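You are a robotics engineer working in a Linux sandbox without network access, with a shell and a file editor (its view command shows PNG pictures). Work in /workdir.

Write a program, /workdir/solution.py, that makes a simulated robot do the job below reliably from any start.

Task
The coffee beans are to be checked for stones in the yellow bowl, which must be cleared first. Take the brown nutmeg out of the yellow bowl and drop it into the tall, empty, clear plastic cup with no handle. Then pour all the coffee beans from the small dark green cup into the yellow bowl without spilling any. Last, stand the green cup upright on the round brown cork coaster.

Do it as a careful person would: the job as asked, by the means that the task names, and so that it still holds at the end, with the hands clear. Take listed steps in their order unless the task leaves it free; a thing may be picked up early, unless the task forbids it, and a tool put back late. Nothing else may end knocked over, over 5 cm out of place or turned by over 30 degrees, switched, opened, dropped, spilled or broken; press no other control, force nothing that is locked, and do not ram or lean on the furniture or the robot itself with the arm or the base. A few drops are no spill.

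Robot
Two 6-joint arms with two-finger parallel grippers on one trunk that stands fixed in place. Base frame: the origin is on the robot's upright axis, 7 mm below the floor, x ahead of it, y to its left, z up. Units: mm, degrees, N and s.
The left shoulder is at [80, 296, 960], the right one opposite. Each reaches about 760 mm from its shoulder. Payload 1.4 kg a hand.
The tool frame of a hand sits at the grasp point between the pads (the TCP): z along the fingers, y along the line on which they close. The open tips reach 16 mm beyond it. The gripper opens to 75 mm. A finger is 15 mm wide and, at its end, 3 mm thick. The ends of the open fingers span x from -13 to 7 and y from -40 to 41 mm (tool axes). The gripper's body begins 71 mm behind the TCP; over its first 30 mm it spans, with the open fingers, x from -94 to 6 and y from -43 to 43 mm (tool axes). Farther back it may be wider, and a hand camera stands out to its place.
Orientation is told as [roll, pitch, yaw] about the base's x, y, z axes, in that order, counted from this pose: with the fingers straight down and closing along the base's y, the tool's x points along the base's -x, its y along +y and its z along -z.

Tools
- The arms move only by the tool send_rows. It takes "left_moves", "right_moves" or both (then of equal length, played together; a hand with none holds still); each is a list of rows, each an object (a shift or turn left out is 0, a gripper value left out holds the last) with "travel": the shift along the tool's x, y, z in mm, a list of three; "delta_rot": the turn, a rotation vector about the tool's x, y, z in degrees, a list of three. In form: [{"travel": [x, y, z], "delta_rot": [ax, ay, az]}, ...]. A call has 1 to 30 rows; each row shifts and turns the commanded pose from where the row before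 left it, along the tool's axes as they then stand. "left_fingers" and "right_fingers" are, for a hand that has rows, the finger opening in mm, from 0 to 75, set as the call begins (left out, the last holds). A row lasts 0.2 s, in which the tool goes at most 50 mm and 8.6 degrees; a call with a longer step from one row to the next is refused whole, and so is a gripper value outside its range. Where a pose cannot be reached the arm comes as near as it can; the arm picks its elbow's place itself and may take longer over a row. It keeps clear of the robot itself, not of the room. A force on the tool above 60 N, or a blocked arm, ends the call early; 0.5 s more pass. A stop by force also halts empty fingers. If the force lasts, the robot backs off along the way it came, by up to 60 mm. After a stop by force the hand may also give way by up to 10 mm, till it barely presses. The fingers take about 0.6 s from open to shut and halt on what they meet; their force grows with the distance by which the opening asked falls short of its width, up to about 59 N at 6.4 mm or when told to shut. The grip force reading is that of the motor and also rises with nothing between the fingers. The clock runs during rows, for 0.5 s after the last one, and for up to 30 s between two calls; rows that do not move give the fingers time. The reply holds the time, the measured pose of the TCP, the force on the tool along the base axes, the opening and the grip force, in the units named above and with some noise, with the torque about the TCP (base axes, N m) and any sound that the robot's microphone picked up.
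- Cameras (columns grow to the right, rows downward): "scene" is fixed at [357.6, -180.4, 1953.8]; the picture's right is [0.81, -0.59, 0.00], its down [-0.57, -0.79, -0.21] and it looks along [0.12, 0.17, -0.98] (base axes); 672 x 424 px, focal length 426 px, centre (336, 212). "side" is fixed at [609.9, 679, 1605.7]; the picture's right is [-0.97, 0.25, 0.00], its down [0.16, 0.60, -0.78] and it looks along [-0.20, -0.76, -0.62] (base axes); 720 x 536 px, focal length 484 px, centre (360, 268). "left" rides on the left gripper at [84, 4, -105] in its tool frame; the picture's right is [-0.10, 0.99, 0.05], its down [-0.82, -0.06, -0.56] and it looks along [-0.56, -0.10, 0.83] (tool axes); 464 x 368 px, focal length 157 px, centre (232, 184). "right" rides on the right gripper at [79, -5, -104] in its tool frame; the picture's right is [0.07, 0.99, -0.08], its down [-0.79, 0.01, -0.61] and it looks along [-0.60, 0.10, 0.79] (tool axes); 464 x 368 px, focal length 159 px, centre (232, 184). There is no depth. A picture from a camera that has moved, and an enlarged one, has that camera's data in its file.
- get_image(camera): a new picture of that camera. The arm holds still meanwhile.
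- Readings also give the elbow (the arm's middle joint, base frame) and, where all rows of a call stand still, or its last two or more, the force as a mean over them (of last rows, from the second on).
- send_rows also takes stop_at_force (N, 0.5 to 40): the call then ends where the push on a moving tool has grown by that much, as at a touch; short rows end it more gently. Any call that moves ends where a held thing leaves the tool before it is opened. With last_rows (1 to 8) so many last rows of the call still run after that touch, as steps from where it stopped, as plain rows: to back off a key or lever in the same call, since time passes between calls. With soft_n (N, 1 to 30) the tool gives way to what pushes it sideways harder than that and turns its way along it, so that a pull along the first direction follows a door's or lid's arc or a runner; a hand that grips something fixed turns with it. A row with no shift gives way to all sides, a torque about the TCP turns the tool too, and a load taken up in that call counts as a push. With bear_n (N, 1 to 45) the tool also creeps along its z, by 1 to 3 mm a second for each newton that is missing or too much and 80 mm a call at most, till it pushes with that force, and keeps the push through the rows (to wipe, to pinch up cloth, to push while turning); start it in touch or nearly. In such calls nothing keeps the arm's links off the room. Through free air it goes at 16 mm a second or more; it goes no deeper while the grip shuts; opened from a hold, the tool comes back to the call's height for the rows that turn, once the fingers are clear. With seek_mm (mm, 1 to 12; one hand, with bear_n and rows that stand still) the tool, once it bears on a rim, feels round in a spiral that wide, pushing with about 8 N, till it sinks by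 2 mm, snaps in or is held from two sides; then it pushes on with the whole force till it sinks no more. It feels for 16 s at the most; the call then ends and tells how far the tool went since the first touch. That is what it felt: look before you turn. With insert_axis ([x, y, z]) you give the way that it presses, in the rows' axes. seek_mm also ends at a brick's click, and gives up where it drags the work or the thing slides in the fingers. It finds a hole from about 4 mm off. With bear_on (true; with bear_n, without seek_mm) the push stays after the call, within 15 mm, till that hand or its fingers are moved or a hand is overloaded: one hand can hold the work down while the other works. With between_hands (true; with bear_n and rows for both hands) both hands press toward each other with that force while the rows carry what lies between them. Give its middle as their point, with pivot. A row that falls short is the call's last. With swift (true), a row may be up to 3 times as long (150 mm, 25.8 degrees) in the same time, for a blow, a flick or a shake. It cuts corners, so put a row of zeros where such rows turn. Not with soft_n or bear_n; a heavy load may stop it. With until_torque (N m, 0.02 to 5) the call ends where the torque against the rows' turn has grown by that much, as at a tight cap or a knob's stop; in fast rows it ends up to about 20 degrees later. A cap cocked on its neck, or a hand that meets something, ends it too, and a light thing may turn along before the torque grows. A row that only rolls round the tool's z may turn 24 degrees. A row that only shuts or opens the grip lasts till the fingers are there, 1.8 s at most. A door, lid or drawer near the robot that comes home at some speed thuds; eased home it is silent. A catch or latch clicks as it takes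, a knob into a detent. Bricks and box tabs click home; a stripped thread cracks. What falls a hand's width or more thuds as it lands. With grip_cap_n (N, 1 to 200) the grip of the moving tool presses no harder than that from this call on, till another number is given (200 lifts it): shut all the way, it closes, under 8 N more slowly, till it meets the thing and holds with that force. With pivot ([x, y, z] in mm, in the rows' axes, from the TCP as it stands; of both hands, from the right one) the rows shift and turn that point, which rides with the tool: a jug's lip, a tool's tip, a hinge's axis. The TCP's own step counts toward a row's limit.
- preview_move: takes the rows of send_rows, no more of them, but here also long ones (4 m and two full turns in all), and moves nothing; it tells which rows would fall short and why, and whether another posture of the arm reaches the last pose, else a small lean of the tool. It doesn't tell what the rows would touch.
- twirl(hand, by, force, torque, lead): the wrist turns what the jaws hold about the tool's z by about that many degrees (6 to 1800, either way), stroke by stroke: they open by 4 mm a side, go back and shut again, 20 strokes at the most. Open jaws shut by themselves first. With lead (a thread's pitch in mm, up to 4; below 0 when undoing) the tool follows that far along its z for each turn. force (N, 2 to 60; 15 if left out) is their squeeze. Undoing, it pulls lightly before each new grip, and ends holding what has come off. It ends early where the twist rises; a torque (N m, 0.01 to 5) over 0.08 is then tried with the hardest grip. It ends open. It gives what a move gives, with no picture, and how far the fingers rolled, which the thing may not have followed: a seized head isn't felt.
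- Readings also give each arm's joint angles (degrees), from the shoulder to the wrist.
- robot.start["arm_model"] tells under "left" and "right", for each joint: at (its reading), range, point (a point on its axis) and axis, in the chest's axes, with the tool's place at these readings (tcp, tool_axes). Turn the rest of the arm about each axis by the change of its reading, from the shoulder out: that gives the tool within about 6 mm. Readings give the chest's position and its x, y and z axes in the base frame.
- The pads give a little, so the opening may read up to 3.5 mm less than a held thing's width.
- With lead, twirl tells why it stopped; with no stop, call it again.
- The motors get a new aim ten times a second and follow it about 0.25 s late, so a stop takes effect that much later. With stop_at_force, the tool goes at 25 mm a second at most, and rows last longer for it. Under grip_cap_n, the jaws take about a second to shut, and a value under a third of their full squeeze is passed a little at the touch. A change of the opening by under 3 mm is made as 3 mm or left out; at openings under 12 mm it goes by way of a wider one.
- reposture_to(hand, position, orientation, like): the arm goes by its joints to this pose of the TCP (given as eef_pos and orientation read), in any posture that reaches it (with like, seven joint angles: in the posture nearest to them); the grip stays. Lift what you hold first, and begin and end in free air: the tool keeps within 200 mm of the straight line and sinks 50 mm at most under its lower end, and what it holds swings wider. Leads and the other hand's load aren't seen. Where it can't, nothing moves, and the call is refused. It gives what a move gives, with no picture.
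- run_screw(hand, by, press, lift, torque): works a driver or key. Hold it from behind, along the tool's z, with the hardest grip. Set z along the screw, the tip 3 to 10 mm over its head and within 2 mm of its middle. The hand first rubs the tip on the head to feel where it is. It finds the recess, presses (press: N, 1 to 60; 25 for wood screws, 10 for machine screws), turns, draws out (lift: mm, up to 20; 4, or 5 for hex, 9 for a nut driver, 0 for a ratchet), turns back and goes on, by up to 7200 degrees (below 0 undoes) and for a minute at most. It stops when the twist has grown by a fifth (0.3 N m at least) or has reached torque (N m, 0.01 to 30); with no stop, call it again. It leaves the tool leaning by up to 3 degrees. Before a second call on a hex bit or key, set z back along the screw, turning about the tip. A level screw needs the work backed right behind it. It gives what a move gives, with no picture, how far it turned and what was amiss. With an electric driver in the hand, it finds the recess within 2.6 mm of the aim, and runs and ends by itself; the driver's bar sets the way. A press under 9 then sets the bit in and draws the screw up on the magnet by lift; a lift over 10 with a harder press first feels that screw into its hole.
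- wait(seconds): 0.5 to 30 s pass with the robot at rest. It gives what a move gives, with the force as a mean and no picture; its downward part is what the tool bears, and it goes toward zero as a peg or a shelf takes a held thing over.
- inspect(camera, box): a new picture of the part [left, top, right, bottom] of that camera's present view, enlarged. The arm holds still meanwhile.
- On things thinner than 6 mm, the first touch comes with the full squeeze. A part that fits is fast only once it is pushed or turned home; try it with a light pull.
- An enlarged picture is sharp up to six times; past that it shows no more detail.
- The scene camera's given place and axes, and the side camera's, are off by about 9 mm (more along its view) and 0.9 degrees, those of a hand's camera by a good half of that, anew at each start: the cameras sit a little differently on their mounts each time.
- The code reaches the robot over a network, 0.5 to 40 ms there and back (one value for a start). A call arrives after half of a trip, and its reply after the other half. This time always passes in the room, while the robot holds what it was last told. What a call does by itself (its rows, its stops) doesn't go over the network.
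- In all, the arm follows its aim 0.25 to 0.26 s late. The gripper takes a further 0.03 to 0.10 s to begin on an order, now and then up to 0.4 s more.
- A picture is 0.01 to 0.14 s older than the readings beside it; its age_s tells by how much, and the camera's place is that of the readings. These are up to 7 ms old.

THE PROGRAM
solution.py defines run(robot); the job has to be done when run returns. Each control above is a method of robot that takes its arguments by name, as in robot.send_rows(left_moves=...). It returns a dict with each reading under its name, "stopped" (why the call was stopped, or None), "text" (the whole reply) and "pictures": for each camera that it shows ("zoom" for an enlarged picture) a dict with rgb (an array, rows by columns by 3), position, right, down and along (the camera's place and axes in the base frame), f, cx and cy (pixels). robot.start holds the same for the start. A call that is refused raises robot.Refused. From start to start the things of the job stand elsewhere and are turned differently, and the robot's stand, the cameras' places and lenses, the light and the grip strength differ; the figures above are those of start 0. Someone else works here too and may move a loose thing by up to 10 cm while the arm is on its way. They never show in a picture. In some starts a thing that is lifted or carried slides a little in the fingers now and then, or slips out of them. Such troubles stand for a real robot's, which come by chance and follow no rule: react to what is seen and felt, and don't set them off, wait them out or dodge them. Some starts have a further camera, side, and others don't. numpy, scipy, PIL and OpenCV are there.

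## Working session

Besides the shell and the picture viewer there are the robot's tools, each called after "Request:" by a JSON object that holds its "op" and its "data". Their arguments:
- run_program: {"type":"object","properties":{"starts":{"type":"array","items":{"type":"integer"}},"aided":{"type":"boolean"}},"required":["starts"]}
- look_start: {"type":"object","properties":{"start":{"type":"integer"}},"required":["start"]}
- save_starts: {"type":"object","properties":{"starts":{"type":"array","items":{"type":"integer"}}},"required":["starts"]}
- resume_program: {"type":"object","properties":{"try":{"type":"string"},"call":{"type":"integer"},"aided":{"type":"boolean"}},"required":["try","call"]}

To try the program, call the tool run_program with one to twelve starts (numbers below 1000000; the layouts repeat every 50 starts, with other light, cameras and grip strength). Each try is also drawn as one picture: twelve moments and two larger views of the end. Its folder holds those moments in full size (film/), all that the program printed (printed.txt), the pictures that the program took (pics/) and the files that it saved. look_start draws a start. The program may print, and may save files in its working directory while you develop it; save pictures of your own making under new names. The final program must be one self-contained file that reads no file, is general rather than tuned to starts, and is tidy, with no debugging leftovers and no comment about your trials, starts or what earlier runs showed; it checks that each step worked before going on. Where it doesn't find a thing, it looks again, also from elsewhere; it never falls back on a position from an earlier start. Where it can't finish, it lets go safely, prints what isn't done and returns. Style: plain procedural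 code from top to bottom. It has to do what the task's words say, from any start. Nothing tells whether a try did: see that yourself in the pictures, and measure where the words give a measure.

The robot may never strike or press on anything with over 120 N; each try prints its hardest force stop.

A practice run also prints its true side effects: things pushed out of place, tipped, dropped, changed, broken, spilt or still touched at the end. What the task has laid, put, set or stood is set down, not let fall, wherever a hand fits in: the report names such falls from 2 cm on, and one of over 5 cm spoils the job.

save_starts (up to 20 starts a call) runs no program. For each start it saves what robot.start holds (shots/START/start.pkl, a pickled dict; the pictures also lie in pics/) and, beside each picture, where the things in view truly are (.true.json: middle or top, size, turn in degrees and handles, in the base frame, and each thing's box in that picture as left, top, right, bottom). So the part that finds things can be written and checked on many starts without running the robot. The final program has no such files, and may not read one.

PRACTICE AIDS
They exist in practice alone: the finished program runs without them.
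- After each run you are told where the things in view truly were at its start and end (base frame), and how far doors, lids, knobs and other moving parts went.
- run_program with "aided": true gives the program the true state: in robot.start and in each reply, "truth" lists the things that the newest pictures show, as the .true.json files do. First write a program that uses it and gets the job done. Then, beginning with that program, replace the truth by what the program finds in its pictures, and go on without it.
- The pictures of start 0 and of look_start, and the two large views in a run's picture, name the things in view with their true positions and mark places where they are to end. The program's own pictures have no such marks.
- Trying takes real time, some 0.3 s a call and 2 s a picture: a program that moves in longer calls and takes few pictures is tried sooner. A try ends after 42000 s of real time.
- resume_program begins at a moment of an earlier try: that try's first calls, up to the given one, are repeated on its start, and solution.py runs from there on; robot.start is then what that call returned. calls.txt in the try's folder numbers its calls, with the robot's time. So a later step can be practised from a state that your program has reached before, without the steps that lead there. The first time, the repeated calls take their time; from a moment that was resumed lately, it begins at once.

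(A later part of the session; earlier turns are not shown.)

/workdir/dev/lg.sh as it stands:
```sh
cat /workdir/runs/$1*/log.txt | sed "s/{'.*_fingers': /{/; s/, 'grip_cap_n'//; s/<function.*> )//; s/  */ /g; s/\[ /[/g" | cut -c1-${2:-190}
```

```bash
cd /workdir/dev && cat steps.py
```

```text
# ---------------------------------------------------------------- finding things

def apart(job, name, other):
    return np.linalg.norm((foot(job, name) - foot(job, other))[:2])


def surroundings(job, name, radius):
    return foot(job, name) + body([(radius, 0.0), (radius, 60.0)])


def landmarks(job, name):
    """A thing and the other round things that stand on the counter."""
    return [name] + [other for other in PROFILES if other != name and other in job["known"]]


def home_pose(job, hand, heading=0, lean=27):
    """The reading at which a hand is drawn back, out of the fixed cameras' way, and its own camera overlooks the counter."""
    return job["arms"][hand]["base"] + [210, 0, 140], attitude(heading, lean)


def go_home(job, hand, heading=0, lean=27):
    home = home_pose(job, hand, heading, lean)
    if len(straight(job["aims"][hand], home)) > 1:
        travel(job, hand, *as_true(job, hand, *home))


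def clear_hands(job, heading=0):
    for hand in HANDS:
        if hand != job["holder"] and not holds_nutmeg(job, hand):
            go_home(job, hand, heading)


def find(job, name):
    """Look for a thing: closely where it was, then all over the counter, with one camera after another."""
    parts = [np.array([580, y, table_height(job)]) + CIRCLE * 240 for y in (0, -300, 300)]
    views = [surroundings(job, name, 170)] * (name in job["known"]) + [None] * (name != "nutmeg") + parts
    for camera in job["fixed"] + ["right", "left"]:
        for around in [None] if camera in HANDS else views:
            sighting = look(job, camera, landmarks(job, name), around)["shows"].get(name)
            if sighting:
                return sighting
    return None


def search(job, name):
    """Find a thing, if need be with the empty hands out of the fixed cameras' way and turned to look from elsewhere."""
    sighting = find(job, name)
    for heading in (35, -35, 0):
        if sighting is None:
            job["covariance"] = loosened(job["covariance"], name, [200, 200, SIZE_SPREAD[name]])
            clear_hands(job, heading)
            sighting = find(job, name)
    return sighting


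def raise_hand(job, hand):
    """Bring a hand home by way of the free air straight above it."""
    tcp, axes = job["aims"][hand]
    shoulder = job["arms"][hand]["base"][2]
    risen = (np.r_[tcp[:2], max(tcp[2], shoulder)], axes)
    leant = (np.r_[tcp[:2], shoulder + 90], attitude(heading_to(job, hand, tcp), 20))
    send(job, hand, straight((tcp, axes), risen) + straight(risen, leant) + straight(leant, home_pose(job, hand)))


def calibrate_mount(job, hand):
    """Learn how the hand camera sits, turning the hand till each fingertip has stood out from its background."""
    tips = {}
    for heading, lean in ((0, 27), (10, 35), (-10, 22), (20, 22), (-20, 35), (0, 45), (30, 30)):
        go_home(job, hand, heading, lean)
        tips.update(sight_tips(job, hand))
        shift = fit_mount(tips.values()) if len(tips) == 3 else None
        if shift is not None:
            job["mounts"][hand] = shift
            break


def survey(job):
    """Raise the hands over the counter, find the things, and learn how the hand cameras sit."""
    for hand in HANDS:
        raise_hand(job, hand)
    look(job, "scene", list(PROFILES))
    for name in ("bowl", "cup", "coaster", "shaker"):
        if not search(job, name):
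            return False
    for hand in HANDS:
        calibrate_mount(job, hand)
        look(job, hand, list(PROFILES))
    map_clutter(job, look(job, "scene", landmarks(job, "shaker")))
    return True


def look_closely(job, hand, name):
    """Look at a thing and its neighbours, from above and from a hand. Gives the names of what was seen."""
    neighbours = landmarks(job, name) + ["shaker"] * (name != "shaker")
    seen = list(look(job, "scene", neighbours, surroundings(job, name, 170))["shows"])
    return seen + list(look(job, hand, landmarks(job, name))["shows"])


def approach(job, hand, name, planner):
    """Go to a plan's start, look at the thing from there and plan anew, till the plan stands. Gives the plan or None."""
    plan = planner()
    for _ in range(4):
        if plan["cost"] == np.inf or not travel(job, hand, *plan["start"]):
            break
        if name not in look_closely(job, hand, name) and not find(job, name):
            break
        if job["holder"] == hand and not measure_held_cup(job):
            break
        plan = planner()
        if plan["cost"] < np.inf and len(straight(hand_pose(job, hand), plan["start"], 40, 16)) == 1:
            return plan
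    return None


def shift_seen(job, hand, name):
    """Look at a thing once more, and tell how far it or a neighbour lies from where it was thought to be, as the hand reads it."""
    def places():
        return np.array([foot(job, thing) for thing in (name, "bowl", "shaker")]) - job["mean"][SLOTS[hand]][3:]

    before = places()
    look_closely(job, hand, name)
    return np.linalg.norm(places() - before, axis=1).max()


def rise(job, hand, height):
    tcp, axes = hand_pose(job, hand)
    return move(job, hand, *within_reach(job, hand, tcp + height * UP, axes), within=12)


# ---------------------------------------------------------------- the nutmeg

def holds_nutmeg(job, hand):
    return 15 < opening(job, hand) < 38 and job["reply"][hand + "_grasp_force"] > 3


def find_nutmeg(job, finder):
    """The nutmeg's sighting in the bowl, else wherever the finder sees it, else None."""
    forget(job, "nutmeg", BOWL_FLOOR)
    find(job, "bowl")
    sighting = look(job, "scene", ["nutmeg", "bowl"], surroundings(job, "bowl", 110))["shows"].get("nutmeg") or finder(job, "nutmeg")
    if apart(job, "nutmeg", "bowl") > 60:
        job["heights"]["nutmeg"] = 0.0
    return sighting


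def take_nutmeg(job, hand, squared):
    """Grip the nutmeg and lift it. Tells whether it is held."""
    def planner():
        return plan_nutmeg_grip(job, hand, foot(job, "nutmeg"), squared)

    set_fingers(job, hand, NUTMEG_OPENING)
    tcp, axes = planner()["start"]
    lift = lift_needed(job, *robot_balls(job, hand, tcp, axes, tool_balls(job, hand)), 16, stray=STRAY)
    if lift > 0 and travel(job, hand, *within_reach(job, hand, tcp + lift * UP, axes)):
        find(job, "shaker")
    plan = approach(job, hand, "nutmeg", planner)
    if plan is None:
        return False
    beside, axes = plan["goal"][0] - foot(job, "nutmeg"), plan["goal"][1]
    if (move(job, hand, *within_reach(job, hand, plan["goal"][0] + 45 * UP, axes), 20, within=12)
            and shift_seen(job, hand, "nutmeg") < 20
            and move(job, hand, foot(job, "nutmeg") + beside + 22 * UP, axes, within=6)
            and move(job, hand, foot(job, "nutmeg") + beside, axes, 6, corrections=0)):
        set_fingers(job, hand, 0, GRIP_FORCE, rows=5)
        if not holds_nutmeg(job, hand):
            set_fingers(job, hand, NUTMEG_OPENING)
    rise(job, hand, 25)
    move(job, hand, *plan["start"], 20, corrections=0)
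    return holds_nutmeg(job, hand)


def release_nutmeg(job, hand, plan):
    """Lower the held nutmeg to a plan's goal and let it go there."""
    if plan is None or not holds_nutmeg(job, hand):
        return False
    ready = move(job, hand, *plan["start"], within=10) and move(job, hand, *plan["goal"], within=10) and holds_nutmeg(job, hand)
    if ready:
        set_fingers(job, hand, 42, rows=4)
    move(job, hand, *plan["start"], 15, corrections=0)
    return ready


def drop_nutmeg(job, hand):
    """Let the held nutmeg go at the mouth of the tall clear cup."""
    for _ in range(3):
        if not holds_nutmeg(job, hand) or not search(job, "shaker"):
            break
        if release_nutmeg(job, hand, approach(job, hand, "shaker", lambda: plan_drop(job, hand))):
            return True
    return False


def put_nutmeg_back(job, hand):
    """Lay the held nutmeg on the floor of the bowl."""
    plan = approach(job, hand, "bowl", lambda: plan_nutmeg_grip(job, hand, foot(job, "bowl") + (BOWL_FLOOR + 3) * UP, 0))
    return release_nutmeg(job, hand, plan)


def nutmeg_in_shaker(job):
    """Tells whether the nutmeg shows on the floor of the tall clear cup."""
    forget(job, "nutmeg", BOWL_FLOOR)
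    for camera in job["fixed"]:
        seen = look(job, camera, ["shaker", "nutmeg"], surroundings(job, "shaker", 60))["shows"]
        if "nutmeg" in seen and apart(job, "nutmeg", "shaker") < 42:
            return True
    return False


def clear_bowl(job):
    """Take the nutmeg out of the bowl and drop it into the tall clear cup."""
    dropped = False
    for _ in range(7):
        # The cup's frosted wall can hide the nutmeg: let go at its mouth and seen nowhere else, it is inside.
        sighting = find_nutmeg(job, find if dropped else search)
        if sighting is None:
            break
        find(job, "shaker")
        if apart(job, "nutmeg", "shaker") < 42:
            return True
        costs = [plan_nutmeg_grip(job, hand, foot(job, "nutmeg"), sighting["turn"])["cost"] + plan_drop(job, hand)["cost"] for hand in HANDS]
        hand = HANDS[np.argmin(costs)]
        if take_nutmeg(job, hand, sighting["turn"]):
            dropped = drop_nutmeg(job, hand)
        if holds_nutmeg(job, hand) and not put_nutmeg_back(job, hand):
            break
        go_home(job, hand)
        if dropped and nutmeg_in_shaker(job):
            break
    return dropped


# ---------------------------------------------------------------- taking the green cup and setting it down

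def held_cup_picture(job):
    """An enlarged picture of the held cup, and the pose in which the cup is expected."""
    hand, held = job["holder"], job["held"]
    tcp, axes = hand_pose(job, hand)
    expected = np.r_[tcp + axes @ held[:3], axes @ held[3:]]
    picture = prepared(job, hand, shoot(job, hand, placed([(55, -15), (55, 80)], expected)))
    return dict(picture, hidden=hand_shadow(job, hand, picture, False)), expected


def holds_cup(job):
    """Tells whether the cup is in the fingers. If it has left them, they open and rise clear of it."""
    hand = job["holder"]
    if hand and not 50 < opening(job, hand) < 73.5:
        job["holder"] = job["held"] = None
        set_fingers(job, hand, 75)
        rise(job, hand, 60)
        find(job, "cup")
    return job["holder"] is not None


def measure_held_cup(job):
    """See how the cup sits in the fingers, as it may slide there. Tells whether it is still held."""
    if not holds_cup(job):
        return False
    picture, expected = held_cup_picture(job)
    tcp, axes = hand_pose(job, job["holder"])
    for contour in coloured_patches(picture, "cup", 0.035 * picture["f"])[:1]:
        fit = fit_outline(picture, "cup", contour, unit(expected[3:]), 0.1)
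        if fit and fit["match"] > 0.75 and 0.9 < fit["fill"] < 1.3:
            rim = job["held"][:3] + CUP_HEIGHT * job["held"][3:]
            slid = axes.T @ (fit["pose"][:3] + CUP_HEIGHT * unit(fit["pose"][3:]) - tcp) - rim
            tipped = axes.T @ unit(fit["pose"][3:]) - job["held"][3:]
            side_on = np.sin(np.radians(angle_between(picture["position"] - expected[:3], expected[3:])))
            if abs(slid[1]) < 4 and np.linalg.norm(slid) < 45:
                trust = np.array([1, 0, 1]) * (1 if np.linalg.norm(slid) > 10 else 0.6)
                axis = unit(job["held"][3:] + trust * side_on * tipped)
                job["held"] = np.r_[rim + trust * slid - CUP_HEIGHT * axis, axis]
    return True


def grip_is_firm(job):
    """Tells whether the pads still lie on the middle of the cup's wall, so that it can be tipped."""
    base, axis = job["held"][:3], job["held"][3:]
    return 33 < -base @ axis < 61 and np.linalg.norm(np.cross(base, axis)) < 15


def take_cup(job, hand, held):
    """Grip the standing cup and lift it. Tells whether it is held."""
    set_fingers(job, hand, 75)
    plan = approach(job, hand, "cup", lambda: plan_standing(job, hand, held, foot(job, "cup")))
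    if plan is None:
        return False
    tcp, axes = plan["goal"]
    for back, leeway in ((48, 25), (0, 12)):
        there = move(job, hand, tcp - back * axes[:, 2], axes, within=8, corrections=0)
        if not look(job, hand, ["cup"], surroundings(job, "cup", 62))["shows"]:
            look(job, hand, ["cup"])
        tcp = foot(job, "cup") - axes @ held[:3]
        if not there or np.linalg.norm(tcp - back * axes[:, 2] - hand_pose(job, hand)[0]) > leeway + 8:
            back_off(job, hand, 50 - back)
            return False
        move(job, hand, tcp - back * axes[:, 2], axes)
    set_fingers(job, hand, 0, GRIP_FORCE, rows=5)
    tcp, axes = hand_pose(job, hand)
    job["holder"], job["held"] = hand, np.r_[axes.T @ (foot(job, "cup") - tcp), axes.T @ UP] * [1, 0, 1, 1, 0, 1]
    forget(job, "cup")
    if holds_cup(job):
        rise(job, hand, 28)
    return measure_held_cup(job)


def back_off(job, hand, length):
    """Draw the open fingers back along themselves, then upward."""
    tcp, axes = hand_pose(job, hand)
    move(job, hand, tcp - length * axes[:, 2] + 4 * UP, axes, 8, corrections=0)
    move(job, hand, *within_reach(job, hand, tcp - (length + 10) * axes[:, 2] + 40 * UP, axes), 15, corrections=0)


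def cup_clearance(job, level):
    """How high the held cup's foot is above a level."""
    tcp, axes = hand_pose(job, job["holder"])
    return (tcp + axes @ job["held"][:3])[2] - table_height(job) - level


def lower_and_let_go(job, level):
    """Lower the held cup onto a level till it sinks no more, and let go. Tells whether it came to rest there."""
    hand = job["holder"]
    tcp, axes = as_true(job, hand, *job["aims"][hand])
    above = cup_clearance(job, level)
    move(job, hand, tcp - above * UP, axes, 4, corrections=0)
    for depth in above + np.arange(4, 29, 4):
        before = hand_pose(job, hand)[0][2]
        move(job, hand, tcp - depth * UP, axes, 2.5, corrections=0)
        if not holds_cup(job):
            break
        if before - hand_pose(job, hand)[0][2] < 1.2 and hand_pose(job, hand)[0][2] > tcp[2] - depth + 3:
            set_fingers(job, hand, 75, rows=3)
            job["holder"], job["held"], job["heights"]["cup"] = None, None, level
            job["aims"][hand] = read_pose(job["reply"], hand)
            back_off(job, hand, 50)
            look(job, hand, landmarks(job, "cup"))
            return True
    rise(job, hand, 40)
    return False


def set_cup_down(job, spot=None):
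    """Stand the held cup on a spot of the counter, or else on the coaster, and let go."""
    hand = job["holder"]

    def planner():
        return plan_standing(job, hand, job["held"], foot(job, "coaster") + COASTER_TOP * UP if spot is None else spot)

    plan = approach(job, hand, "coaster" if spot is None else "bowl", planner)
    if plan is None:
        return False
    level = COASTER_TOP if spot is None else 0.0
    if move(job, hand, plan["goal"][0] + 18 * UP, plan["goal"][1], 15, within=6):
        return lower_and_let_go(job, level)
    if holds_cup(job):
        if 26 < cup_clearance(job, level) < 45:  # held up on the way down: the cup hangs lower than it was seen to
            job["held"][:3] -= hand_pose(job, hand)[1].T @ UP * cup_clearance(job, level)
        rise(job, hand, 25)
    return False


def all_grips():
    return [(0, hand, grip_pose(*grip)) for hand in HANDS for grip in POURING_GRIPS + REACHING_GRIPS]


def choose_grip(job, options):
    """The cheapest of some (cost, hand, grip) with which the cup can be taken where it stands; None if there is none."""
    priced = [(cost + plan_standing(job, hand, held, foot(job, "cup"))["cost"], hand, held) for cost, hand, held in options]
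    return min((option for option in priced if option[0] < np.inf), key=lambda option: option[0], default=None)


def choose_stopover(job, hand, held, options):
    """Cost and place of the best spot to stand the cup on, so that it can be taken anew with one of some (cost, hand, grip)."""
    spots = free_spots(job)
    origin = hand_pose(job, hand)[0] if job["holder"] else foot(job, "cup")
    cost = standing_poses(job, hand, held, spots)[0].min(1) + 0.04 * np.linalg.norm(spots - origin, axis=1)
    cost += np.min([price + standing_poses(job, taker, grip, spots)[0].min(1) for price, taker, grip in options], 0)
    return cost.min(), spots[cost.argmin()]


def park_cup(job, options):
    """Stand the held cup on the bare counter, where it can be taken anew with one of some (cost, hand, grip)."""
    return set_cup_down(job, choose_stopover(job, job["holder"], job["held"], options)[1])


def get_cup(job, options):
    """Take the cup with one of some (cost, hand, grip); where none will do, bring it nearer instead."""
    choice = choose_grip(job, options)
    if choice is None or choice[0] > min(option[0] for option in options) + 60:
        carrier = choose_grip(job, all_grips())
        cost = choose_stopover(job, *carrier[1:], options)[0] if carrier else np.inf
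        if cost < np.inf and (choice is None or carrier[0] + cost + 20 < choice[0]):
            if take_cup(job, *carrier[1:]):
                park_cup(job, options)
            return False
    return choice is not None and take_cup(job, *choice[1:])


# ---------------------------------------------------------------- the beans and the coaster

def pour(job):
    """Tip the held cup slowly over the bowl and back again. Tells whether it went all the way."""
    hand = job["holder"]
    plan = approach(job, hand, "bowl", lambda: plan_pour(job, hand, job["held"]))
    if plan is None or not grip_is_firm(job) or not move(job, hand, *plan["poses"][0], within=8):
        return False
    bowl, early, late = foot(job, "bowl"), plan["poses"][:22], plan["poses"][21:]
    poured = follow(job, hand, early[::3]) and shift_seen(job, hand, "bowl") < 20
    if poured:
        late = [(tcp + foot(job, "bowl") - bowl, axes) for tcp, axes in late]
        poured = follow(job, hand, late[:12:2] + late[12:] + late[-1:] * 6) and follow(job, hand, late[::-4])
    if holds_cup(job):
        travel(job, hand, *plan["start"])
    return poured


def beans_left(job):
    """Hold the cup upright over where it stood, and see whether beans show in it."""
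    hand = job["holder"]
    plan = plan_standing(job, hand, job["held"], foot(job, "cup"))
    if plan["cost"] == np.inf or not travel(job, hand, *within_reach(job, hand, plan["goal"][0] + 45 * UP, plan["goal"][1])):
        return False
    picture, expected = held_cup_picture(job)
    return angle_between(picture["position"] - expected[:3], expected[3:]) < 25 and bean_area(picture, expected) > 25


def pour_beans(job):
    """Pour all the beans from the green cup into the bowl."""
    pours = 0
    for _ in range(9):
        clear_hands(job)
        if not search(job, "bowl") or not (holds_cup(job) or search(job, "cup")):
            break
        held = grip_pose(*POURING_GRIPS[0])
        options = [(plan_pour(job, hand, held)["cost"] + 15 * (hand == "right"), hand, held) for hand in HANDS]
        if job["holder"] and not (grip_is_firm(job) and plan_pour(job, job["holder"], job["held"])["cost"] < np.inf):
            park_cup(job, options)
        elif (job["holder"] or get_cup(job, options)) and pour(job) and holds_cup(job):
            pours += 1
            if not beans_left(job):
                return True
            if pours == 3:
                print("Not sure that the green cup is empty: something dark still shows in it after three pours.")
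                return True
    return False


def off_centre(job):
    """How far the standing cup is from the middle of the coaster, which may show under it or elsewhere."""
    radius = PROFILES["coaster"][0][0] * job["mean"][SLOTS["coaster"]][2]
    for camera in job["fixed"]:
        picture = look(job, camera, landmarks(job, "cup"), surroundings(job, "cup", 130))
        middle = sight_under(picture, foot(job, "cup"), radius) if "cup" in picture["shows"] else None
        if middle is not None:
            job["mean"][SLOTS["coaster"]][:2] = middle[:2]
            break
    if middle is None or apart(job, "cup", "coaster") > 60:
        find(job, "coaster")
    return apart(job, "cup", "coaster")


def stand_cup(job):
    """Stand the green cup upright on the middle of the coaster."""
    for attempt in range(9):
        if holds_cup(job) and not search(job, "coaster"):
            park_cup(job, all_grips())
        if not holds_cup(job):
            clear_hands(job)
            if not search(job, "cup"):
                break
            if off_centre(job) < 12 + attempt and job["heights"]["cup"] > 0:
                return True
        spot = foot(job, "coaster") + COASTER_TOP * UP
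        options = [(plan_standing(job, hand, held, spot)["cost"], hand, held) for _, hand, held in all_grips()]
        if job["holder"] or get_cup(job, options):
            if plan_standing(job, job["holder"], job["held"], spot)["cost"] < min(option[0] for option in options) + 60:
                set_cup_down(job)
            else:
                park_cup(job, options)
    return False


def let_go(job):
    """Set down whatever is still held, and take the hands away."""
    for _ in range(3):
        if holds_cup(job):
            park_cup(job, all_grips())
        for hand in HANDS:
            if holds_nutmeg(job, hand):
                put_nutmeg_back(job, hand)
    clear_hands(job)


def run(robot):
    job = new_job(robot)
    steps = [(survey, "finding the bowl, the two cups and the coaster"),
             (clear_bowl, "moving the nutmeg from the bowl into the tall clear cup"),
             (pour_beans, "pouring the beans into the bowl"),
             (stand_cup, "standing the green cup on the coaster")]
    try:
        while steps and steps[0][0](job):
            steps.pop(0)
    except robot.Refused as refusal:
        print("A call was refused:", refusal)
        for hand in HANDS:
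            job["aims"][hand] = job["sent"][hand] = read_pose(job["reply"], hand)
    if steps:
        print("Not done:", "; ".join(what for _, what in steps))
    let_go(job)
```

```bash
cd /workdir/dev && sh lg.sh 025_start1035 200 | awk '/== pour /{f=1} f' | head -130
```

```text
 == pour () -> True 5.0s
#116 l t151 n20 [539 110 979] e [-1 0 -3] q [38 45 60 67 134 -103] F 6 w 65.3 
 == travel (left,[532.6 99.7 975. ],arr) -> True 0.4s
 == beans_left () -> False 0.5s
 == pour_beans () -> True 12.0s
#118 LOOK scene coaster(0.98)[700.2 263. ]x0.921 z 878.8 err [-1.3 0.5 0.5 2.8 6.8 7.1] [2]
 == find (coaster) -> . 0.1s
 == choose_stopover (left,[-32.3 0. 40. 0.7 0. -0.7],list16) -> (30.32,[488. 104. 878.8]) 2.1s
#119 l t156 n11 [411 148 974] e [1 0 -3] q [46 19 101 59 134 -92] F 4 w 65.3 
 == travel (left,[402.5 137.8 970. ],arr) -> True 0.4s
#120 LOOK scene bowl(0.98)[610.4 -150.4]x1.003 z 878.8 err [-1.3 0.5 0.5 2.8 6.8 7.1] [4]
#121 LOOK left z 878.8 err [-0.1 -0.7 2.6 -7.2 -10.3 -7. ] []
 == measure_held_cup () -> True [-31.5 0. 38.1 40.1 0. -40.5] 0.1s
 == approach (left,bowl,f) -> {cost:9.44,goal:([484.9 100.9 928.1],arr),start:([403. 138.3 968.1],arr)} 0.8s
#123 l t158 n7 [491 112 952] e [-1 1 -1] q [42 37 79 58 134 -98] F 8 w 65.3 
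#124 l t160 n5 [494 111 937] e [2 0 1] q [42 38 81 55 134 -99] F 2 w 65.3 
#125 l t161 n2 [493 112 933] e [1 1 1] q [42 38 82 54 134 -99] F 1 w 65.3 
#126 l t162 n2 [493 112 933] e [1 1 5] q [42 38 82 54 134 -99] F 2 w 65.3 
#127 l t163 n3 [492 112 927] e [0 1 -1] q [42 39 82 54 134 -98] F 2 w 74.9 75 
#128 l t165 n7 [466 89 966] e [-1 1 -1] q [46 38 75 67 134 -92] F 5 w 74.9 
#129 l t166 n3 [462 83 1009] e [0 0 -1] q [47 38 65 78 134 -91] F 4 w 74.9 
#130 LOOK left cup(0.86)[480.7 94.6]x0.990 bowl(0.81)[610.4 -150.4]x1.003 z 878.8 err [-3.3 -3.6 1.7 -12.7 -9.7 -6.8] [14]
 == lower_and_let_go (0.00) -> True 0.2s
 == set_cup_down ([488. 104. 878.8]) -> True 1.0s
#131 l t173 n30 [279 295 1099] e [9 -5 -1] q [3 -19 93 80 92 -2] F 1 w 74.9 
#132 l t174 n3 [272 300 1100] e [2 0 0] q [0 -21 94 80 90 0] F 3 w 74.9 
 == travel (left,[257.2 290.3 1093.4],arr) -> True 0.3s
#133 LOOK scene cup(0.98)[488. 95.]x0.990 bowl(0.62)[611.3 -151.2]x1.003 coaster(1.05)[700.4 262.4]x0.921 z 878.7 err [-1.3 0.4 0.5 2.4 7.5 7.5] [14]
 == find (cup) -> . 0.2s
#134 LOOK scene cup(0.98)[488.6 94.4]x0.991 z 878.7 err [-1.4 0.4 0.5 1.9 8.2 7.7] [8]
#135 LOOK side cup(1.03)[488.9 93.7]x0.993 z 879.2 err [-0.1 -0.1 -0. -0.3 0.9 -3.6] [5]
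 == off_centre () -> 22.67 0.7s
 == choose_grip (list16) -> (11.23,left,[32.3 0. 34.4 -0.7 0. -0.7]) 0.1s
#136 l t176 n2 [272 300 1100] e [2 0 0] q [0 -21 94 80 90 0] F 2 w 74.9 75 
#137 l t180 n15 [453 122 1003] e [-1 0 -1] q [25 6 101 30 90 -2] F 2 w 74.9 
 == travel (left,[448.3 112.7 998. ],arr) -> True 0.3s
#138 LOOK scene cup(0.98)[489.5 92.9]x0.993 bowl(0.67)[612.4 -153.4]x1.005 z 879.2 err [-1.5 0.3 0.5 1.6 8.5 9.3] [12]
#139 LOOK left cup(1.00)[489.4 92.7]x0.993 z 879.2 err [-0.8 -1.2 0.8 -4. -6.4 -5.8] [8]
 == approach (left,cup,f) -> {cost:3.65,goal:([485.8 94.4 926.2],arr),start:([448.8 111.7 998. ],arr)} 0.8s
#140 l t182 n5 [458 114 965] e [0 -2 0] q [25 7 111 16 89 -1] F 1 w 74.9 
#141 LOOK left cup(0.82)[489.6 92.9]x0.994 z 879.1 err [-0.2 -1.2 0.8 -7.2 -5.9 -1.9] [3]
#142 l t183 n1 [461 115 960] e [0 -1 0] q [24 7 111 15 89 -1] F 3 w 74.9 
#143 l t184 n5 [493 101 926] e [0 0 -2] q [24 17 108 9 89 0] F 4 w 74.9 
#144 LOOK left cup(0.82)[489.7 92.9]x0.993 z 879.2 err [0.1 -1.4 1.2 -7.6 -7. -3.3] [4]
#145 l t185 n1 [494 102 928] e [0 0 -1] q [24 17 107 9 88 -1] F 2 w 74.9 
#146 l t187 n5 [494 102 928] e [1 1 -1] q [24 17 107 9 88 -1] F 2 w 68.8 0 
#147 l t188 n3 [495 102 956] e [1 0 0] q [24 15 103 16 88 -1] F 3 w 68.8 
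 == measure_held_cup () -> True [30.7 0. 33.5 -42. 0. -38.5] 0.1s
 == take_cup (left,[32.3 0. 34.4 -0.7 0. -0.7]) -> True 1.1s
#149 l t190 n4 [478 117 992] e [1 0 -1] q [23 9 102 23 87 -2] F 3 w 68.8 
 == travel (left,[468.7 109.7 990.5],arr) -> True 0.4s
#150 LOOK scene z 879.2 err [-1.5 0.3 0.5 1.6 8.5 9.2] []
#151 LOOK left z 879.2 err [0.1 -1.4 1.2 -7.6 -7. -3.3] []
#152 LOOK scene z 879.2 err [-1.5 0.3 0.5 1.6 8.5 9.2] []
#153 LOOK scene bowl(0.98)[611.4 -153.5]x1.004 z 879.2 err [-1.5 0.3 0.5 1.6 8.5 9.3] [6]
#154 LOOK scene bowl(0.99)[611.6 -153.4]x1.004 z 879.2 err [-1.5 0.3 0.5 1.5 8.5 9.2] [7]
#155 LOOK scene bowl(0.99)[611.6 -153.3]x1.004 z 879.2 err [-1.5 0.3 0.5 1.5 8.5 9.2] [6]
#156 LOOK scene bowl(0.93)[612. -153.6]x1.005 z 879.2 err [-1.5 0.3 0.5 1.5 8.5 9.2] [4]
#157 LOOK side z 879.2 err [-0.1 -0.1 -0. -0.2 0.8 -3.7] []
#158 LOOK side bowl(0.77)[610.6 -150.9]x1.004 z 880.3 err [0.1 0.1 -0.1 1.4 -2. -7.5] [10]
#159 LOOK side bowl(0.82)[610.7 -150.5]x1.004 z 880.5 err [0.1 0.2 -0.1 1.6 -2.3 -8.8] [8]
#160 LOOK side bowl(0.72)[610.8 -150.8]x1.004 z 880.7 err [0.1 0.3 -0.2 1.8 -2.2 -9.7] [3]
#161 LOOK side z 880.7 err [0.1 0.3 -0.2 1.8 -2.2 -9.7] []
#162 LOOK right bowl(1.14)[611. -150.8]x1.002 z 881.0 err [-0.5 1.1 1.3 -12.6 -15.2 6.6] [12]
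#163 LOOK left z 881.0 err [0.1 -1.4 1.3 -9. -5.7 -1.5] []
 == find (coaster) -> None 2.6s
 == approach (left,coaster,f) -> None 3.3s
 == set_cup_down () -> False 3.3s
#164 LOOK scene z 881.0 err [-1.5 0.4 0.6 0.6 9.8 8.7] []
#165 LOOK scene bowl(0.98)[610. -151.1]x1.003 z 881.0 err [-1.5 0.3 0.7 0.8 9.9 8.6] [6]
#166 LOOK scene bowl(0.98)[610.3 -151.1]x1.003 z 881.0 err [-1.5 0.3 0.7 0.7 9.9 8.6] [6]
#167 LOOK scene bowl(0.98)[610.6 -151. ]x1.003 z 881.0 err [-1.5 0.3 0.7 0.7 9.9 8.6] [5]
#168 LOOK scene bowl(0.95)[610.9 -151.3]x1.003 z 881.0 err [-1.5 0.3 0.7 0.7 9.9 8.6] [4]
#169 LOOK side z 881.0 err [0.1 0.3 -0.2 1.5 -2.1 -10.1] []
#170 LOOK side bowl(0.76)[609.8 -150.7]x1.003 z 881.4 err [0.2 0.4 -0.2 2.2 -2.5 -12.2] [9]
#171 LOOK side bowl(0.82)[609.9 -150.3]x1.003 z 881.5 err [0.2 0.4 -0.2 2.4 -2.7 -12.4] [7]
#172 LOOK side bowl(0.72)[610.2 -150.6]x1.003 z 881.6 err [0.3 0.4 -0.2 2.4 -2.7 -12.8] [5]
#173 LOOK side z 881.6 err [0.3 0.4 -0.2 2.4 -2.7 -12.8] []
#174 LOOK right bowl(1.13)[610.3 -150.8]x1.001 z 881.8 err [-0. 1.4 1.3 -18.5 -17.9 11. ] [10]
#175 LOOK left z 881.8 err [0.1 -1.4 1.3 -9.5 -5.4 -0.8] []
 == find (coaster) -> None 2.6s
#176 r t198 n10 [270 -301 1100] e [0 -1 0] q [-7 -18 92 86 73 -38] F 4 w 41.9 
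 == travel (right,[251.4 -317.9 1111.2],arr) -> True 0.2s
#177 LOOK scene coaster(1.04)[698.5 262.2]x0.919 z 881.8 err [-1.4 0.4 0.7 0.5 10. 8.5] [5]
 == find (coaster) -> . 0.3s
 == choose_stopover (left,[30.7 0. 33.5 -0.7 0. -0.7],list16) -> (15.32,[488. 104. 881.8]) 2.0s
#178 l t202 n3 [495 111 989] e [1 0 1] q [23 13 98 23 87 -2] F 7 w 68.8 
 == travel (left,[484.4 105.7 987.1],arr) -> True 0.4s
#179 LOOK scene bowl(0.97)[610. -150.6]x1.001 z 881.8 err [-1.4 0.4 0.7 0.5 10. 8.5] [4]
#180 LOOK left z 881.8 err [0.1 -1.4 1.3 -9.6 -5.4 -0.8] []
 == measure_held_cup () -> True [30.6 0. 33.2 -41.9 0. -38.7] 0.1s
 == approach (left,bowl,f) -> {cost:2.50,goal:([484.8 105.5 926.8],arr),start:([484.8 105.5 986.8],arr)} 0.7s
#182 l t204 n3 [495 111 948] e [1 0 2] q [23 15 105 14 87 -2] F 2 w 68.8 
#183 l t206 n6 [496 110 928] e [2 -1 2] q [23 17 108 9 87 -2] F 2 w 68.8 
#184 l t206 n2 [498 109 928] e [3 -2 6] q [23 17 108 8 87 -2] F 3 w 68.8 
#185 l t208 n3 [497 109 926] e [3 -2 5] q [23 17 108 8 87 -2] F 2 w 74.9 75 
#186 l t210 n7 [464 126 962] e [0 1 -2] q [22 7 112 15 86 -3] F 1 w 74.9 
#187 l t211 n3 [458 126 1004] e [2 -2 -2] q [22 4 105 24 87 -3] F 2 w 74.9 
#188 LOOK left cup(0.89)[489.6 101.3]x0.991 coaster(1.01)[698.7 262.5]x0.922 z 881.7 err [0. -0.6 0.4 -8.5 -5.8 -2.6] [12]
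 == lower_and_let_go (0.00) -> True 0.2s
 == set_cup_down ([488. 104. 881.8]) -> True 1.0s
#189 l t215 n15 [272 300 1101] e [2 0 0] q [0 -21 94 80 90 0] F 1 w 74.9 
 == travel (left,[261.4 294.2 1097.6],arr) -> True 0.3s
#190 r t218 n10 [270 -301 1100] e [0 -1 0] q [0 -22 95 80 90 0] F 3 w 41.9 
 == travel (right,[251.3 -317.9 1111.1],arr) -> True 0.3s
#191 LOOK scene cup(0.99)[491.2 100.2]x0.991 bowl(0.66)[610.8 -150.8]x1.001 coaster(1.03)[699.1 261.9]x0.920 z 881.7 err [-1.5 0.3 0.7 -0.2 10.3 8.8] [12]
 == find (cup) -> . 0.2s
#192 LOOK scene cup(1.00)[492. 99.9]x0.991 z 881.7 err [-1.5 0.3 0.7 -0.7 11. 8.8] [7]
#193 LOOK side cup(0.98)[492.3 99.8]x0.993 z 881.7 err [0.3 0.4 -0.2 2.6 -2.9 -13.2] [6]
 == off_centre () -> 24.08 0.6s
 == choose_grip (list16) -> (11.63,left,[27.8 0. 39.3 -0.6 0. -0.8]) 0.1s
#194 l t220 n2 [272 300 1101] e [2 0 0] q [0 -21 94 80 90 0] F 2 w 74.9 75 
#195 l t224 n16 [462 123 1008] e [-1 0 -1] q [23 11 92 38 88 -2] F 4 w 74.9 
 == travel (left,[456.7 116.4 1006.8],arr) -> True 0.3s
#196 LOOK scene cup(0.97)[492.7 100.1]x0.992 bowl(0.68)[611.5 -151.9]x1.002 z 881.7 err [-1.6 0.2 0.7 -1.1 11.9 8.9] [12]
#197 LOOK left cup(0.96)[491.9 99.7]x0.992 z 881.7 err [-0.1 -0.6 0.5 -5. -7. -2.3] [9]
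 == approach (left,cup,f) -> {cost:3.06,goal:([488.3 101.4 929.7],arr),start:([456.3 116.3 1006.8],arr)} 0.8s
#198 l t226 n5 [466 120 967] e [1 -1 -2] q [23 12 100 28 88 -2] F 3 w 74.9 
#199 LOOK left cup(0.72)[491.7 99.6]x0.993 z 881.7 err [0.1 -0.4 0.5 -4.5 -7.3 -2.4] [4]
#200 l t226 n1 [466 120 968] e [2 -1 -1] q [23 12 100 28 88 -2] F 2 w 74.9 
#201 l t227 n1 [464 122 968] e [0 -1 -2] q [23 11 101 28 88 -2] F 4 w 74.9 
#202 l t228 n5 [492 108 930] e [0 -1 -2] q [24 20 99 22 89 -1] F 5 w 74.9 
#203 LOOK left cup(1.21)[492.7 99.6]x0.992 z 881.6 err [0.1 -0.3 0.5 -6.1 -6.8 -1.1] [7]
#204 l t229 n1 [496 107 930] e [1 -1 0] q [24 21 98 22 89 -1] F 8 w 74.9 
#205 l t231 n5 [498 107 931] e [3 -1 0] q [24 21 98 22 89 -1] F 1 w 68.8 0 
#206 l t232 n3 [498 107 959] e [0 0 0] q [24 19 93 27 89 -1] F 3 w 68.8 
 == measure_held_cup () -> True [27.9 0. 38.7 -35.6 0. -44.5] 0.1s
 == take_cup (left,[27.8 0. 39.3 -0.6 0. -0.8]) -> True 1.0s
#208 l t234 n4 [480 124 994] e [2 1 -2] q [22 15 90 37 88 -2] F 4 w 68.8 
 == travel (left,[472.3 116.3 995.3],arr) -> True 0.4s
```

```bash
cd /workdir/dev && cat plan.py
```

```text
# ---------------------------------------------------------------- keeping clear of things

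STRAY = 100  # how far a loose thing may be moved while the arm is on its way


def hand_balls(width):
    """The gripper and its camera as balls: x, y, z in tool axes, and radius."""
    half = width / 2
    finger = [(1, half + 1, 11, 6), (-3, half + 4, -20, 10), (-33, half + 4, -27, 10)]
    finger += [(x, half + 16, -52, 9) for x in (-2, -30, -58, -85)]
    slide = [(x, y, -75, 13) for x in (-82, -44, -6) for y in (-31, 0, 31)] + [(-76, 0, -92, 16)]
    motor = [(-44, 0, z, 32) for z in (-105, -135)]
    camera = [(x, 0, -112, 9) for x in (0, 20, 40, 60)] + [(90, 0, -113, 18)]
    return np.array(finger + [(x, -y, z, r) for x, y, z, r in finger] + slide + motor + camera, float)


def cup_balls(held):
    """The held cup's rim, waist and foot as balls in tool axes; held is its pose in tool axes."""
    points = placed([(34.0, 63.0), (30.5, 32.0), (27.0, 2.0)], held)[::4]
    return np.c_[points, np.full(len(points), 2.0)]


def tool_balls(job, hand):
    """The hand as it is now, with the cup if it holds that."""
    balls = hand_balls(opening(job, hand))
    return np.r_[balls, cup_balls(job["held"])] if job["holder"] == hand else balls


def robot_balls(job, hand, tcp, axes, balls):
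    """Middles and radii of the tool's balls and of the wrist and forearm, for true tool poses."""
    joints = solve_arm(job["arms"][hand], *as_read(job, hand, tcp, axes))[2] + job["mean"][SLOTS[hand]][3:]
    elbow, cuff, wrist, motor = np.moveaxis(joints, -2, 0)
    arm = np.stack([wrist, motor, cuff, 0.7 * cuff + 0.3 * elbow, 0.35 * cuff + 0.65 * elbow, elbow], -2)
    tool = tcp[..., None, :] + balls[:, :3] @ np.swapaxes(axes, -1, -2)
    return np.concatenate([tool, arm], -2), np.r_[balls[:, 3], 40, 42, 48, 48, 48, 48]


def rise_over(gap, radii, top):
    """How high balls must be to clear an edge that is top high and gap away to the side."""
    return np.where(gap < radii, top + np.sqrt(np.maximum(radii ** 2 - np.maximum(gap, 0) ** 2, 0)), 0)


def map_cell(points):
    cells = np.clip(np.round((points[..., :2] - MAP_CELLS[0, 0]) / MAP_STEP).astype(int), 0, np.array(MAP_CELLS.shape[:2]) - 1)
    return cells[..., 0], cells[..., 1]


def lift_needed(job, middles, radii, margin, ignore=(), stray=0):
    """By how much sets of balls must rise to keep half the margin from the counter, and all of it from things that may stray so far."""
    def away(name):
        return np.hypot(middles[..., 0] - foot(job, name)[0], middles[..., 1] - foot(job, name)[1])

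    padded = radii + margin
    rim, top = PROFILES["bowl"][0]
    out = away("bowl")
    wall_radii, wall_heights = np.array(PROFILES["bowl"][::-1]).T
    inside = np.interp(out + 0.7 * padded, wall_radii - BOWL_FLOOR, np.maximum(wall_heights, BOWL_FLOOR)) + 0.7 * padded
    least = np.maximum(radii + margin / 2, np.maximum(inside * (out < rim), rise_over(np.abs(out - rim), padded, top + 1)))
    posts = {"shaker": SHAKER_TOP, "cup": (36.0, CUP_HEIGHT + job["heights"]["cup"]), "coaster": (48.0, COASTER_TOP - margin / 2)}
    for name, (radius, top) in posts.items():
        if name in job["known"] and name not in ignore:
            least = np.maximum(least, rise_over(away(name) - radius - stray, padded, top))
    cells = map_cell(middles)
    for top, gaps in job["clutter"]:
        near = gaps[cells] < padded
        least[near] = np.maximum(least[near], rise_over(gaps[cells][near], np.broadcast_to(padded, near.shape)[near], top))
    return (least + table_height(job) - middles[..., 2]).max(-1)


def pose_cost(job, hand, tcp, axes, shifts, balls, ignore=()):
    """How awkward tool poses are, each with some shifts: by nearness to the arm's limits and to things. Infinite if impossible."""
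    tcp, axes = np.broadcast_arrays(tcp[..., None], axes)
    places = np.array([tcp[..., 0] + shift for shift in shifts])
    spare = np.min([slack(job, hand, place, axes) for place in places], 0)
    cost, possible = np.full(spare.shape, np.inf), spare > 1
    if possible.any():
        middles, radii = robot_balls(job, hand, places[:, possible], np.repeat([axes[possible]], len(shifts), 0), balls)
        cost[possible] = 120 / spare[possible]
        for margin, price in ((0, np.inf), (6, 60), (12, 30), (20, 12), (30, 5)):
            cost[possible] += np.where(lift_needed(job, middles, radii, margin, ignore).max(0) > 0, price, 0)
    return cost


def map_clutter(job, picture):
    """Note how far each cell is from the counter's front edge and, for some heights, from anything else that may stand that high."""
    table = table_height(job)
    _, strength, light = np.moveaxis(picture["hsv"], -1, 0)
    level = np.log(light + 0.05)
    edges = np.hypot(cv2.Sobel(level, -1, 1, 0), cv2.Sobel(level, -1, 0, 1)) > 0.36
    bare = (strength < 0.3) & (light > 0.24) & ~edges
    known = [foot(job, name) + body(np.add(profile, [14, 0])) for name, profile in PROFILES.items()]
    known.append(foot(job, "shaker") + body(np.add(SHAKER_RINGS + [SHAKER_TOP], [16, 0])))
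    for hand in HANDS:
        middles, radii = robot_balls(job, hand, *hand_pose(job, hand), hand_balls(75))
        known.append((middles[:, None] + CIRCLE[::4] * (radii[:, None, None] + 35)).reshape(-1, 3))
    known = np.any([hull_mask(picture, project(picture, points)) for points in known], 0)
    per_mm = picture["f"] / (picture["position"][2] - table)
    other = np.zeros(bare.shape, np.uint8)
    for contour in blobs(~bare & ~known, 0):
        if np.ptp(contour, axis=0).max() > 32 * per_mm:
            other |= hull_mask(picture, contour) & ~bare & ~known
    other = cv2.morphologyEx(other, cv2.MORPH_CLOSE, cv2.getStructuringElement(cv2.MORPH_ELLIPSE, (int(60 * per_mm) | 1,) * 2))

    def at(mask, height):
        points = np.dstack([MAP_CELLS, np.full(MAP_CELLS.shape[:2], table + height)])
        return sample(mask.astype(np.float32), project(picture, points)) > 0.5

    # The counter's front edge is the straight line that best parts bare counter from what is nearer the robot.
    votes = np.where(at(bare, 0), -1, at(~bare & ~known, 0)) * (MAP_CELLS[..., 1] > foot(job, "bowl")[1] - 200)
    fronts = [MAP_CELLS @ [1, slope] < x for slope in np.arange(-0.2, 0.21, 0.025) for x in range(240, 560, 10)]
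    job["counter"] = ndimage.distance_transform_edt(~max(fronts, key=lambda front: votes[front].sum())) * MAP_STEP
    standing = job["counter"] > 24
    for name, shadow in (("bowl", 135), ("cup", 70)):
        standing &= np.linalg.norm(MAP_CELLS - foot(job, name)[:2], axis=-1) > shadow
    job["clutter"] = []
    for height in (10, 40, 70, 100, 130, 190):
        standing = ndimage.binary_opening(standing & at(other, height), np.ones((4, 4)))
        if standing.any():
            job["clutter"].append((height + (30 if height < 130 else 60), ndimage.distance_transform_edt(~standing) * MAP_STEP))


def midway_excess(values, limit, leeway=0):
    """How much a value along some routes exceeds a limit; toward a route's ends, the limit gives way to the values there."""
    first, last = np.maximum(values[0, [0, -1]], limit)
    limits = np.interp(np.linspace(0, 1, values.shape[1]), [0, 0.4, 0.6, 1], [first, min(first, last), min(first, last), last])
    return np.maximum(values - limits - leeway, 0).sum(1)


def choose_route(job, hand, goal):
    """Readings along a short, smooth way to a pose that keeps clear of things and keeps a held cup from tipping."""
    arm, held = job["arms"][hand], job["held"] if job["holder"] == hand else None
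    first, last = (solve_arm(arm, *pose)[0] for pose in (job["aims"][hand], as_read(job, hand, *goal)))
    low, high = np.min([first, last, arm["range"][:, 0] + 5], 0), np.max([first, last, arm["range"][:, 1] - 5], 0)
    balls = tool_balls(job, hand)

    def route(bends, part):
        part = part[:, None]
        bulge = 6.75 * part * (1 - part) * ((1 - part) * bends[:, None, :6] + part * bends[:, None, 6:])
        angles = np.clip(first + (last - first) * part + bulge, low, high)
        tcp, axes = tool_pose(arm, angles.reshape(-1, 6))
        return tcp.reshape(len(bends), -1, 3), axes.reshape(len(bends), -1, 3, 3), angles

    def cost(bends):
        tcp, axes, angles = route(bends, np.linspace(0, 1, 24))
        total = np.linalg.norm(np.diff(tcp, axis=1), axis=-1).sum(1) + 2 * np.linalg.norm(np.diff(angles, axis=1), axis=-1).sum(1)
        solved, spare, _ = solve_arm(arm, tcp, axes)
        total += 100 * (np.maximum(4 - spare, 0) + np.abs(solved - angles).max(-1)).sum(1)
        tcp, axes = as_true(job, hand, tcp, axes)
        middles, radii = robot_balls(job, hand, tcp, axes, balls)
        ignore = () if held is None else ("cup",)
        for margin, price in ((12, 20), (36, 2)):
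            total += price * np.maximum(lift_needed(job, middles, radii, margin, ignore), 0).sum(1)
        total += 2 * midway_excess(lift_needed(job, middles, radii, 16, ignore, STRAY), 0)
        if held is not None:
            tilt = np.degrees(np.arccos(np.clip((axes @ held[3:])[..., 2], -1, 1)))
            total += 20 * midway_excess(tilt, 15, 8)
        return total

    dice = np.random.default_rng(0)
    best, spread = np.zeros((1, 12)), np.full(12, 12.0)
    for _ in range(12):
        tries = np.r_[best, best.mean(0) + spread * dice.standard_normal((40, 12))]
        best = tries[np.argsort(cost(tries))[:8]]
        spread = 0.6 * spread + 0.4 * best.std(0)
    part = np.linspace(0, 1, 100)
    tcp, _, angles = route(best[:1], part)
    effort = np.maximum(np.linalg.norm(np.diff(tcp[0], axis=0), axis=1) / 26, np.linalg.norm(np.diff(angles[0], axis=0), axis=1) / 7)
    effort = np.r_[0, np.cumsum(effort + 1e-6)]
    eased = (1 - np.cos(np.linspace(0, np.pi, int(1.3 * effort[-1]) + 3)[1:])) / 2
    tcp, axes, _ = route(best[:1], np.interp(eased * effort[-1], effort, part))
    return list(zip(tcp[0], axes[0]))


def travel(job, hand, tcp, axes):
    return send(job, hand, choose_route(job, hand, (tcp, axes)))


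# ---------------------------------------------------------------- planning grips and the pour

HEADINGS = np.arange(-180, 180, 5.0)
POURING_GRIPS = [(-44, 49, 4), (-36, 49, 4)]  # lean, height of the TCP above the cup's foot, and how far it is short of its axis
REACHING_GRIPS = [(40, 48, 4), (48, 47, 4), (55, 47, 4), (60, 50, 6), (64, 54, 8), (66, 57, 11)]
NUTMEG_OPENING = 50
NUTMEG_DEPTH = 8.0  # how far beyond the TCP the held nutmeg's middle lies
POUR_TILTS = np.arange(45, 136, 10.0)


def grip_pose(lean, height, short):
    """The cup's pose in tool axes for a grip."""
    axes = attitude(0, lean)
    return np.r_[axes.T @ [short * np.sign(lean), 0, -height], axes.T @ UP]


def upright(held):
    """Tool axes that keep the held cup upright, with the fingers pointing ahead."""
    side = unit(np.cross(held[3:], [0, 0, 1]))
    return np.array([np.cross(side, held[3:]), side, held[3:]])


def within_reach(job, hand, tcp, axes):
    """The pose, drawn in toward the shoulder as far as the arm needs to reach it."""
    places = tcp + np.arange(0, 101, 5)[:, None] * unit((job["arms"][hand]["base"] - tcp) * [1, 1, 0])
    return places[np.minimum(slack(job, hand, places, np.array([axes] * len(places))), 6).argmax()], axes


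def turn_cost(job, hand, tcp, axes):
    """A small price on turning the joints far from how they stand."""
    arm = job["arms"][hand]
    change = solve_arm(arm, *as_read(job, hand, tcp, axes))[0] - solve_arm(arm, *job["aims"][hand])[0]
    return np.sqrt(np.linalg.norm(change[..., 4:], axis=-1)) + 0.03 * np.linalg.norm(change, axis=-1)


def cheapest(job, hand, cost, tcp, axes, shifts):
    """A plan from the best of many poses: its cost, its goal, and the shifted pose from which the hand sets out for it."""
    cost = cost + turn_cost(job, hand, tcp, axes)
    best = np.unravel_index(cost.argmin(), cost.shape)
    start = within_reach(job, hand, (tcp + shifts)[best], axes[best])
    return {"cost": cost[best], "goal": (tcp[best], axes[best]), "start": start}


def plan_nutmeg_grip(job, hand, spot, squared):
    """The plan for gripping the nutmeg on a spot; at the heading squared, the pads meet its sides flat."""
    middle = spot + UP * (NUTMEG_MIDDLE + 4)
    swerve, lean = np.meshgrid(np.arange(-70, 71, 5.0), np.arange(10, 53, 2.0))
    heading = heading_to(job, hand, middle) + swerve
    askew = np.abs((heading - squared + 45) % 90 - 45)
    axes = attitude(heading, lean)
    tcp, balls = middle - NUTMEG_DEPTH * axes[..., 2], hand_balls(NUTMEG_OPENING)
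    cost = pose_cost(job, hand, tcp, axes, [0 * UP, 25 * UP], balls[balls[:, 2] < 0]) + askew ** 2 / 40 + 0.2 * np.abs(lean - 25)
    return cheapest(job, hand, cost, tcp, axes, 110 * UP)


def plan_drop(job, hand):
    mouth = foot(job, "shaker") + UP * (SHAKER_TOP[1] + 2)
    swerve, lean = np.meshgrid(np.arange(-60, 61, 5.0), np.arange(20, 61, 2.0))
    axes = attitude(heading_to(job, hand, mouth) + swerve, lean)
    tcp, balls = mouth - NUTMEG_DEPTH * axes[..., 2], hand_balls(NUTMEG_OPENING)
    cost = pose_cost(job, hand, tcp, axes, [0 * UP, 50 * UP], balls, ("shaker",)) + 0.1 * np.abs(swerve) + 0.2 * lean
    return cheapest(job, hand, cost, tcp, axes, 50 * UP)


def standing_poses(job, hand, held, spots):
    """Costs and tool poses of holding the cup, from each side, as it stands on spots."""
    axes = about(UP, HEADINGS) @ upright(held)
    tcp = spots[..., None, :] - axes @ held[:3]
    return pose_cost(job, hand, tcp, axes, [0 * UP, 12 * UP, -50 * axes[..., 2]], hand_balls(75), ("cup",)), tcp, axes


def plan_standing(job, hand, held, spot):
    """The plan for taking the cup from a spot or setting it down there."""
    cost, tcp, axes = standing_poses(job, hand, held, spot)
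    if job["holder"]:
        inward = unit((job["arms"][hand]["base"] - spot) * [1, 1, 0])
        return cheapest(job, hand, cost, tcp, axes, 40 * UP + 90 * inward if held[3] > 0 else 60 * UP)
    return cheapest(job, hand, cost, tcp, axes, 35 * UP - 55 * axes[..., 2])


def plan_pour(job, hand, held):
    """The tilts and tool poses of the pour that keeps the cup's lip lowest over the middle of the bowl."""
    balls = np.r_[hand_balls(68), cup_balls(held)]
    bowl, level = foot(job, "bowl"), upright(held)
    inward = unit((job["arms"][hand]["base"] - bowl) * [1, 1, 0])

    def poses(tilt, spout, heading, short):
        tipped = about(UP, heading) @ about([0, 1, 0], tilt)
        axes = tipped @ about(UP, spout) @ level
        tcp = bowl + short[..., None] * inward - 12 * about(UP, heading)[..., 0] - tipped @ [34, 0, CUP_HEIGHT] - axes @ held[:3]
        middles = tcp[..., None, :] + balls[:, :3] @ np.swapaxes(axes, -1, -2)
        return tcp, axes, np.maximum(lift_needed(job, middles, balls[:, 3], 18, ("cup",)), 50)

    choices = [POUR_TILTS, np.arange(-120, 121, 10.0), heading_to(job, hand, bowl) + np.arange(40, 321, 10.0), np.arange(0, 41, 10.0)]
    spout, heading, short = np.meshgrid(*choices[1:], indexing="ij")
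    change = -1.5 * np.abs(np.mgrid[-1:2, -1:2, -1:2]).sum(0)
    totals = []
    for tilt in POUR_TILTS:
        tcp, axes, lip = poses(tilt, spout, heading, short)
        awkward = pose_cost(job, hand, tcp + lip[..., None] * UP, axes, [0 * UP, 8 * UP], balls[:0], ("cup",))
        risk = lip + short ** 2 / 15 + (tilt > 80) * 3 * np.maximum(np.abs(spout) - 60, 0)
        cost = np.minimum(awkward / 2, np.inf if tilt < 130 else 60) + risk * (1 if 80 < tilt < 120 else 0.2)
        totals.append(cost + (ndimage.grey_erosion(totals[-1], structure=change, mode="nearest") if totals else 2 * turn_cost(job, hand, tcp, axes)))
    if not np.isfinite(totals[-1].min()):
        return {"cost": np.inf}
    cells, path = np.moveaxis(np.indices(spout.shape), 0, -1), []
    for total in totals[::-1]:
        steps = np.abs(cells - path[0]) if path else 0 * cells
        path.insert(0, np.unravel_index(np.where(steps.max(-1) < 2, total + 1.5 * steps.sum(-1), np.inf).argmin(), total.shape))
    tilts = np.arange(POUR_TILTS[0], POUR_TILTS[-1] + 1)
    smooth = [ndimage.uniform_filter1d(np.interp(tilts, POUR_TILTS, values[index]), 11, mode="nearest")
              for values, index in zip(choices[1:], np.transpose(path))]
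    tcp, axes, lip = poses(tilts, *smooth)
    tcp += UP * ndimage.uniform_filter1d(ndimage.maximum_filter1d(lip, 5), 9, mode="nearest")[:, None]
    possible = np.cumprod(slack(job, hand, tcp, axes) > 0.5).sum()
    if possible == 0 or tilts[possible - 1] < 120:
        return {"cost": np.inf}
    start = within_reach(job, hand, tcp[0] + 25 * UP, axes[0])
    return {"cost": totals[-1].min() / 5, "start": start, "poses": list(zip(tcp, axes))[:possible]}


def free_spots(job):
    """Spots on the bare counter where the cup may stand for a while."""
    spots = np.c_[MAP_CELLS[::3, ::3].reshape(-1, 2), np.full(MAP_CELLS[::3, ::3, 0].size, table_height(job))]
    free = (job["counter"][map_cell(spots)] > 75) & in_work_area(spots) & (np.linalg.norm(spots - foot(job, "bowl"), axis=1) < 420)
    for name, gap in (("bowl", 150), ("coaster", 100), ("shaker", 150)):
        free &= np.linalg.norm(spots - foot(job, name), axis=1) > gap
    for _, gaps in job["clutter"]:
        free &= gaps[map_cell(spots)] > 70
    return spots[free]
```

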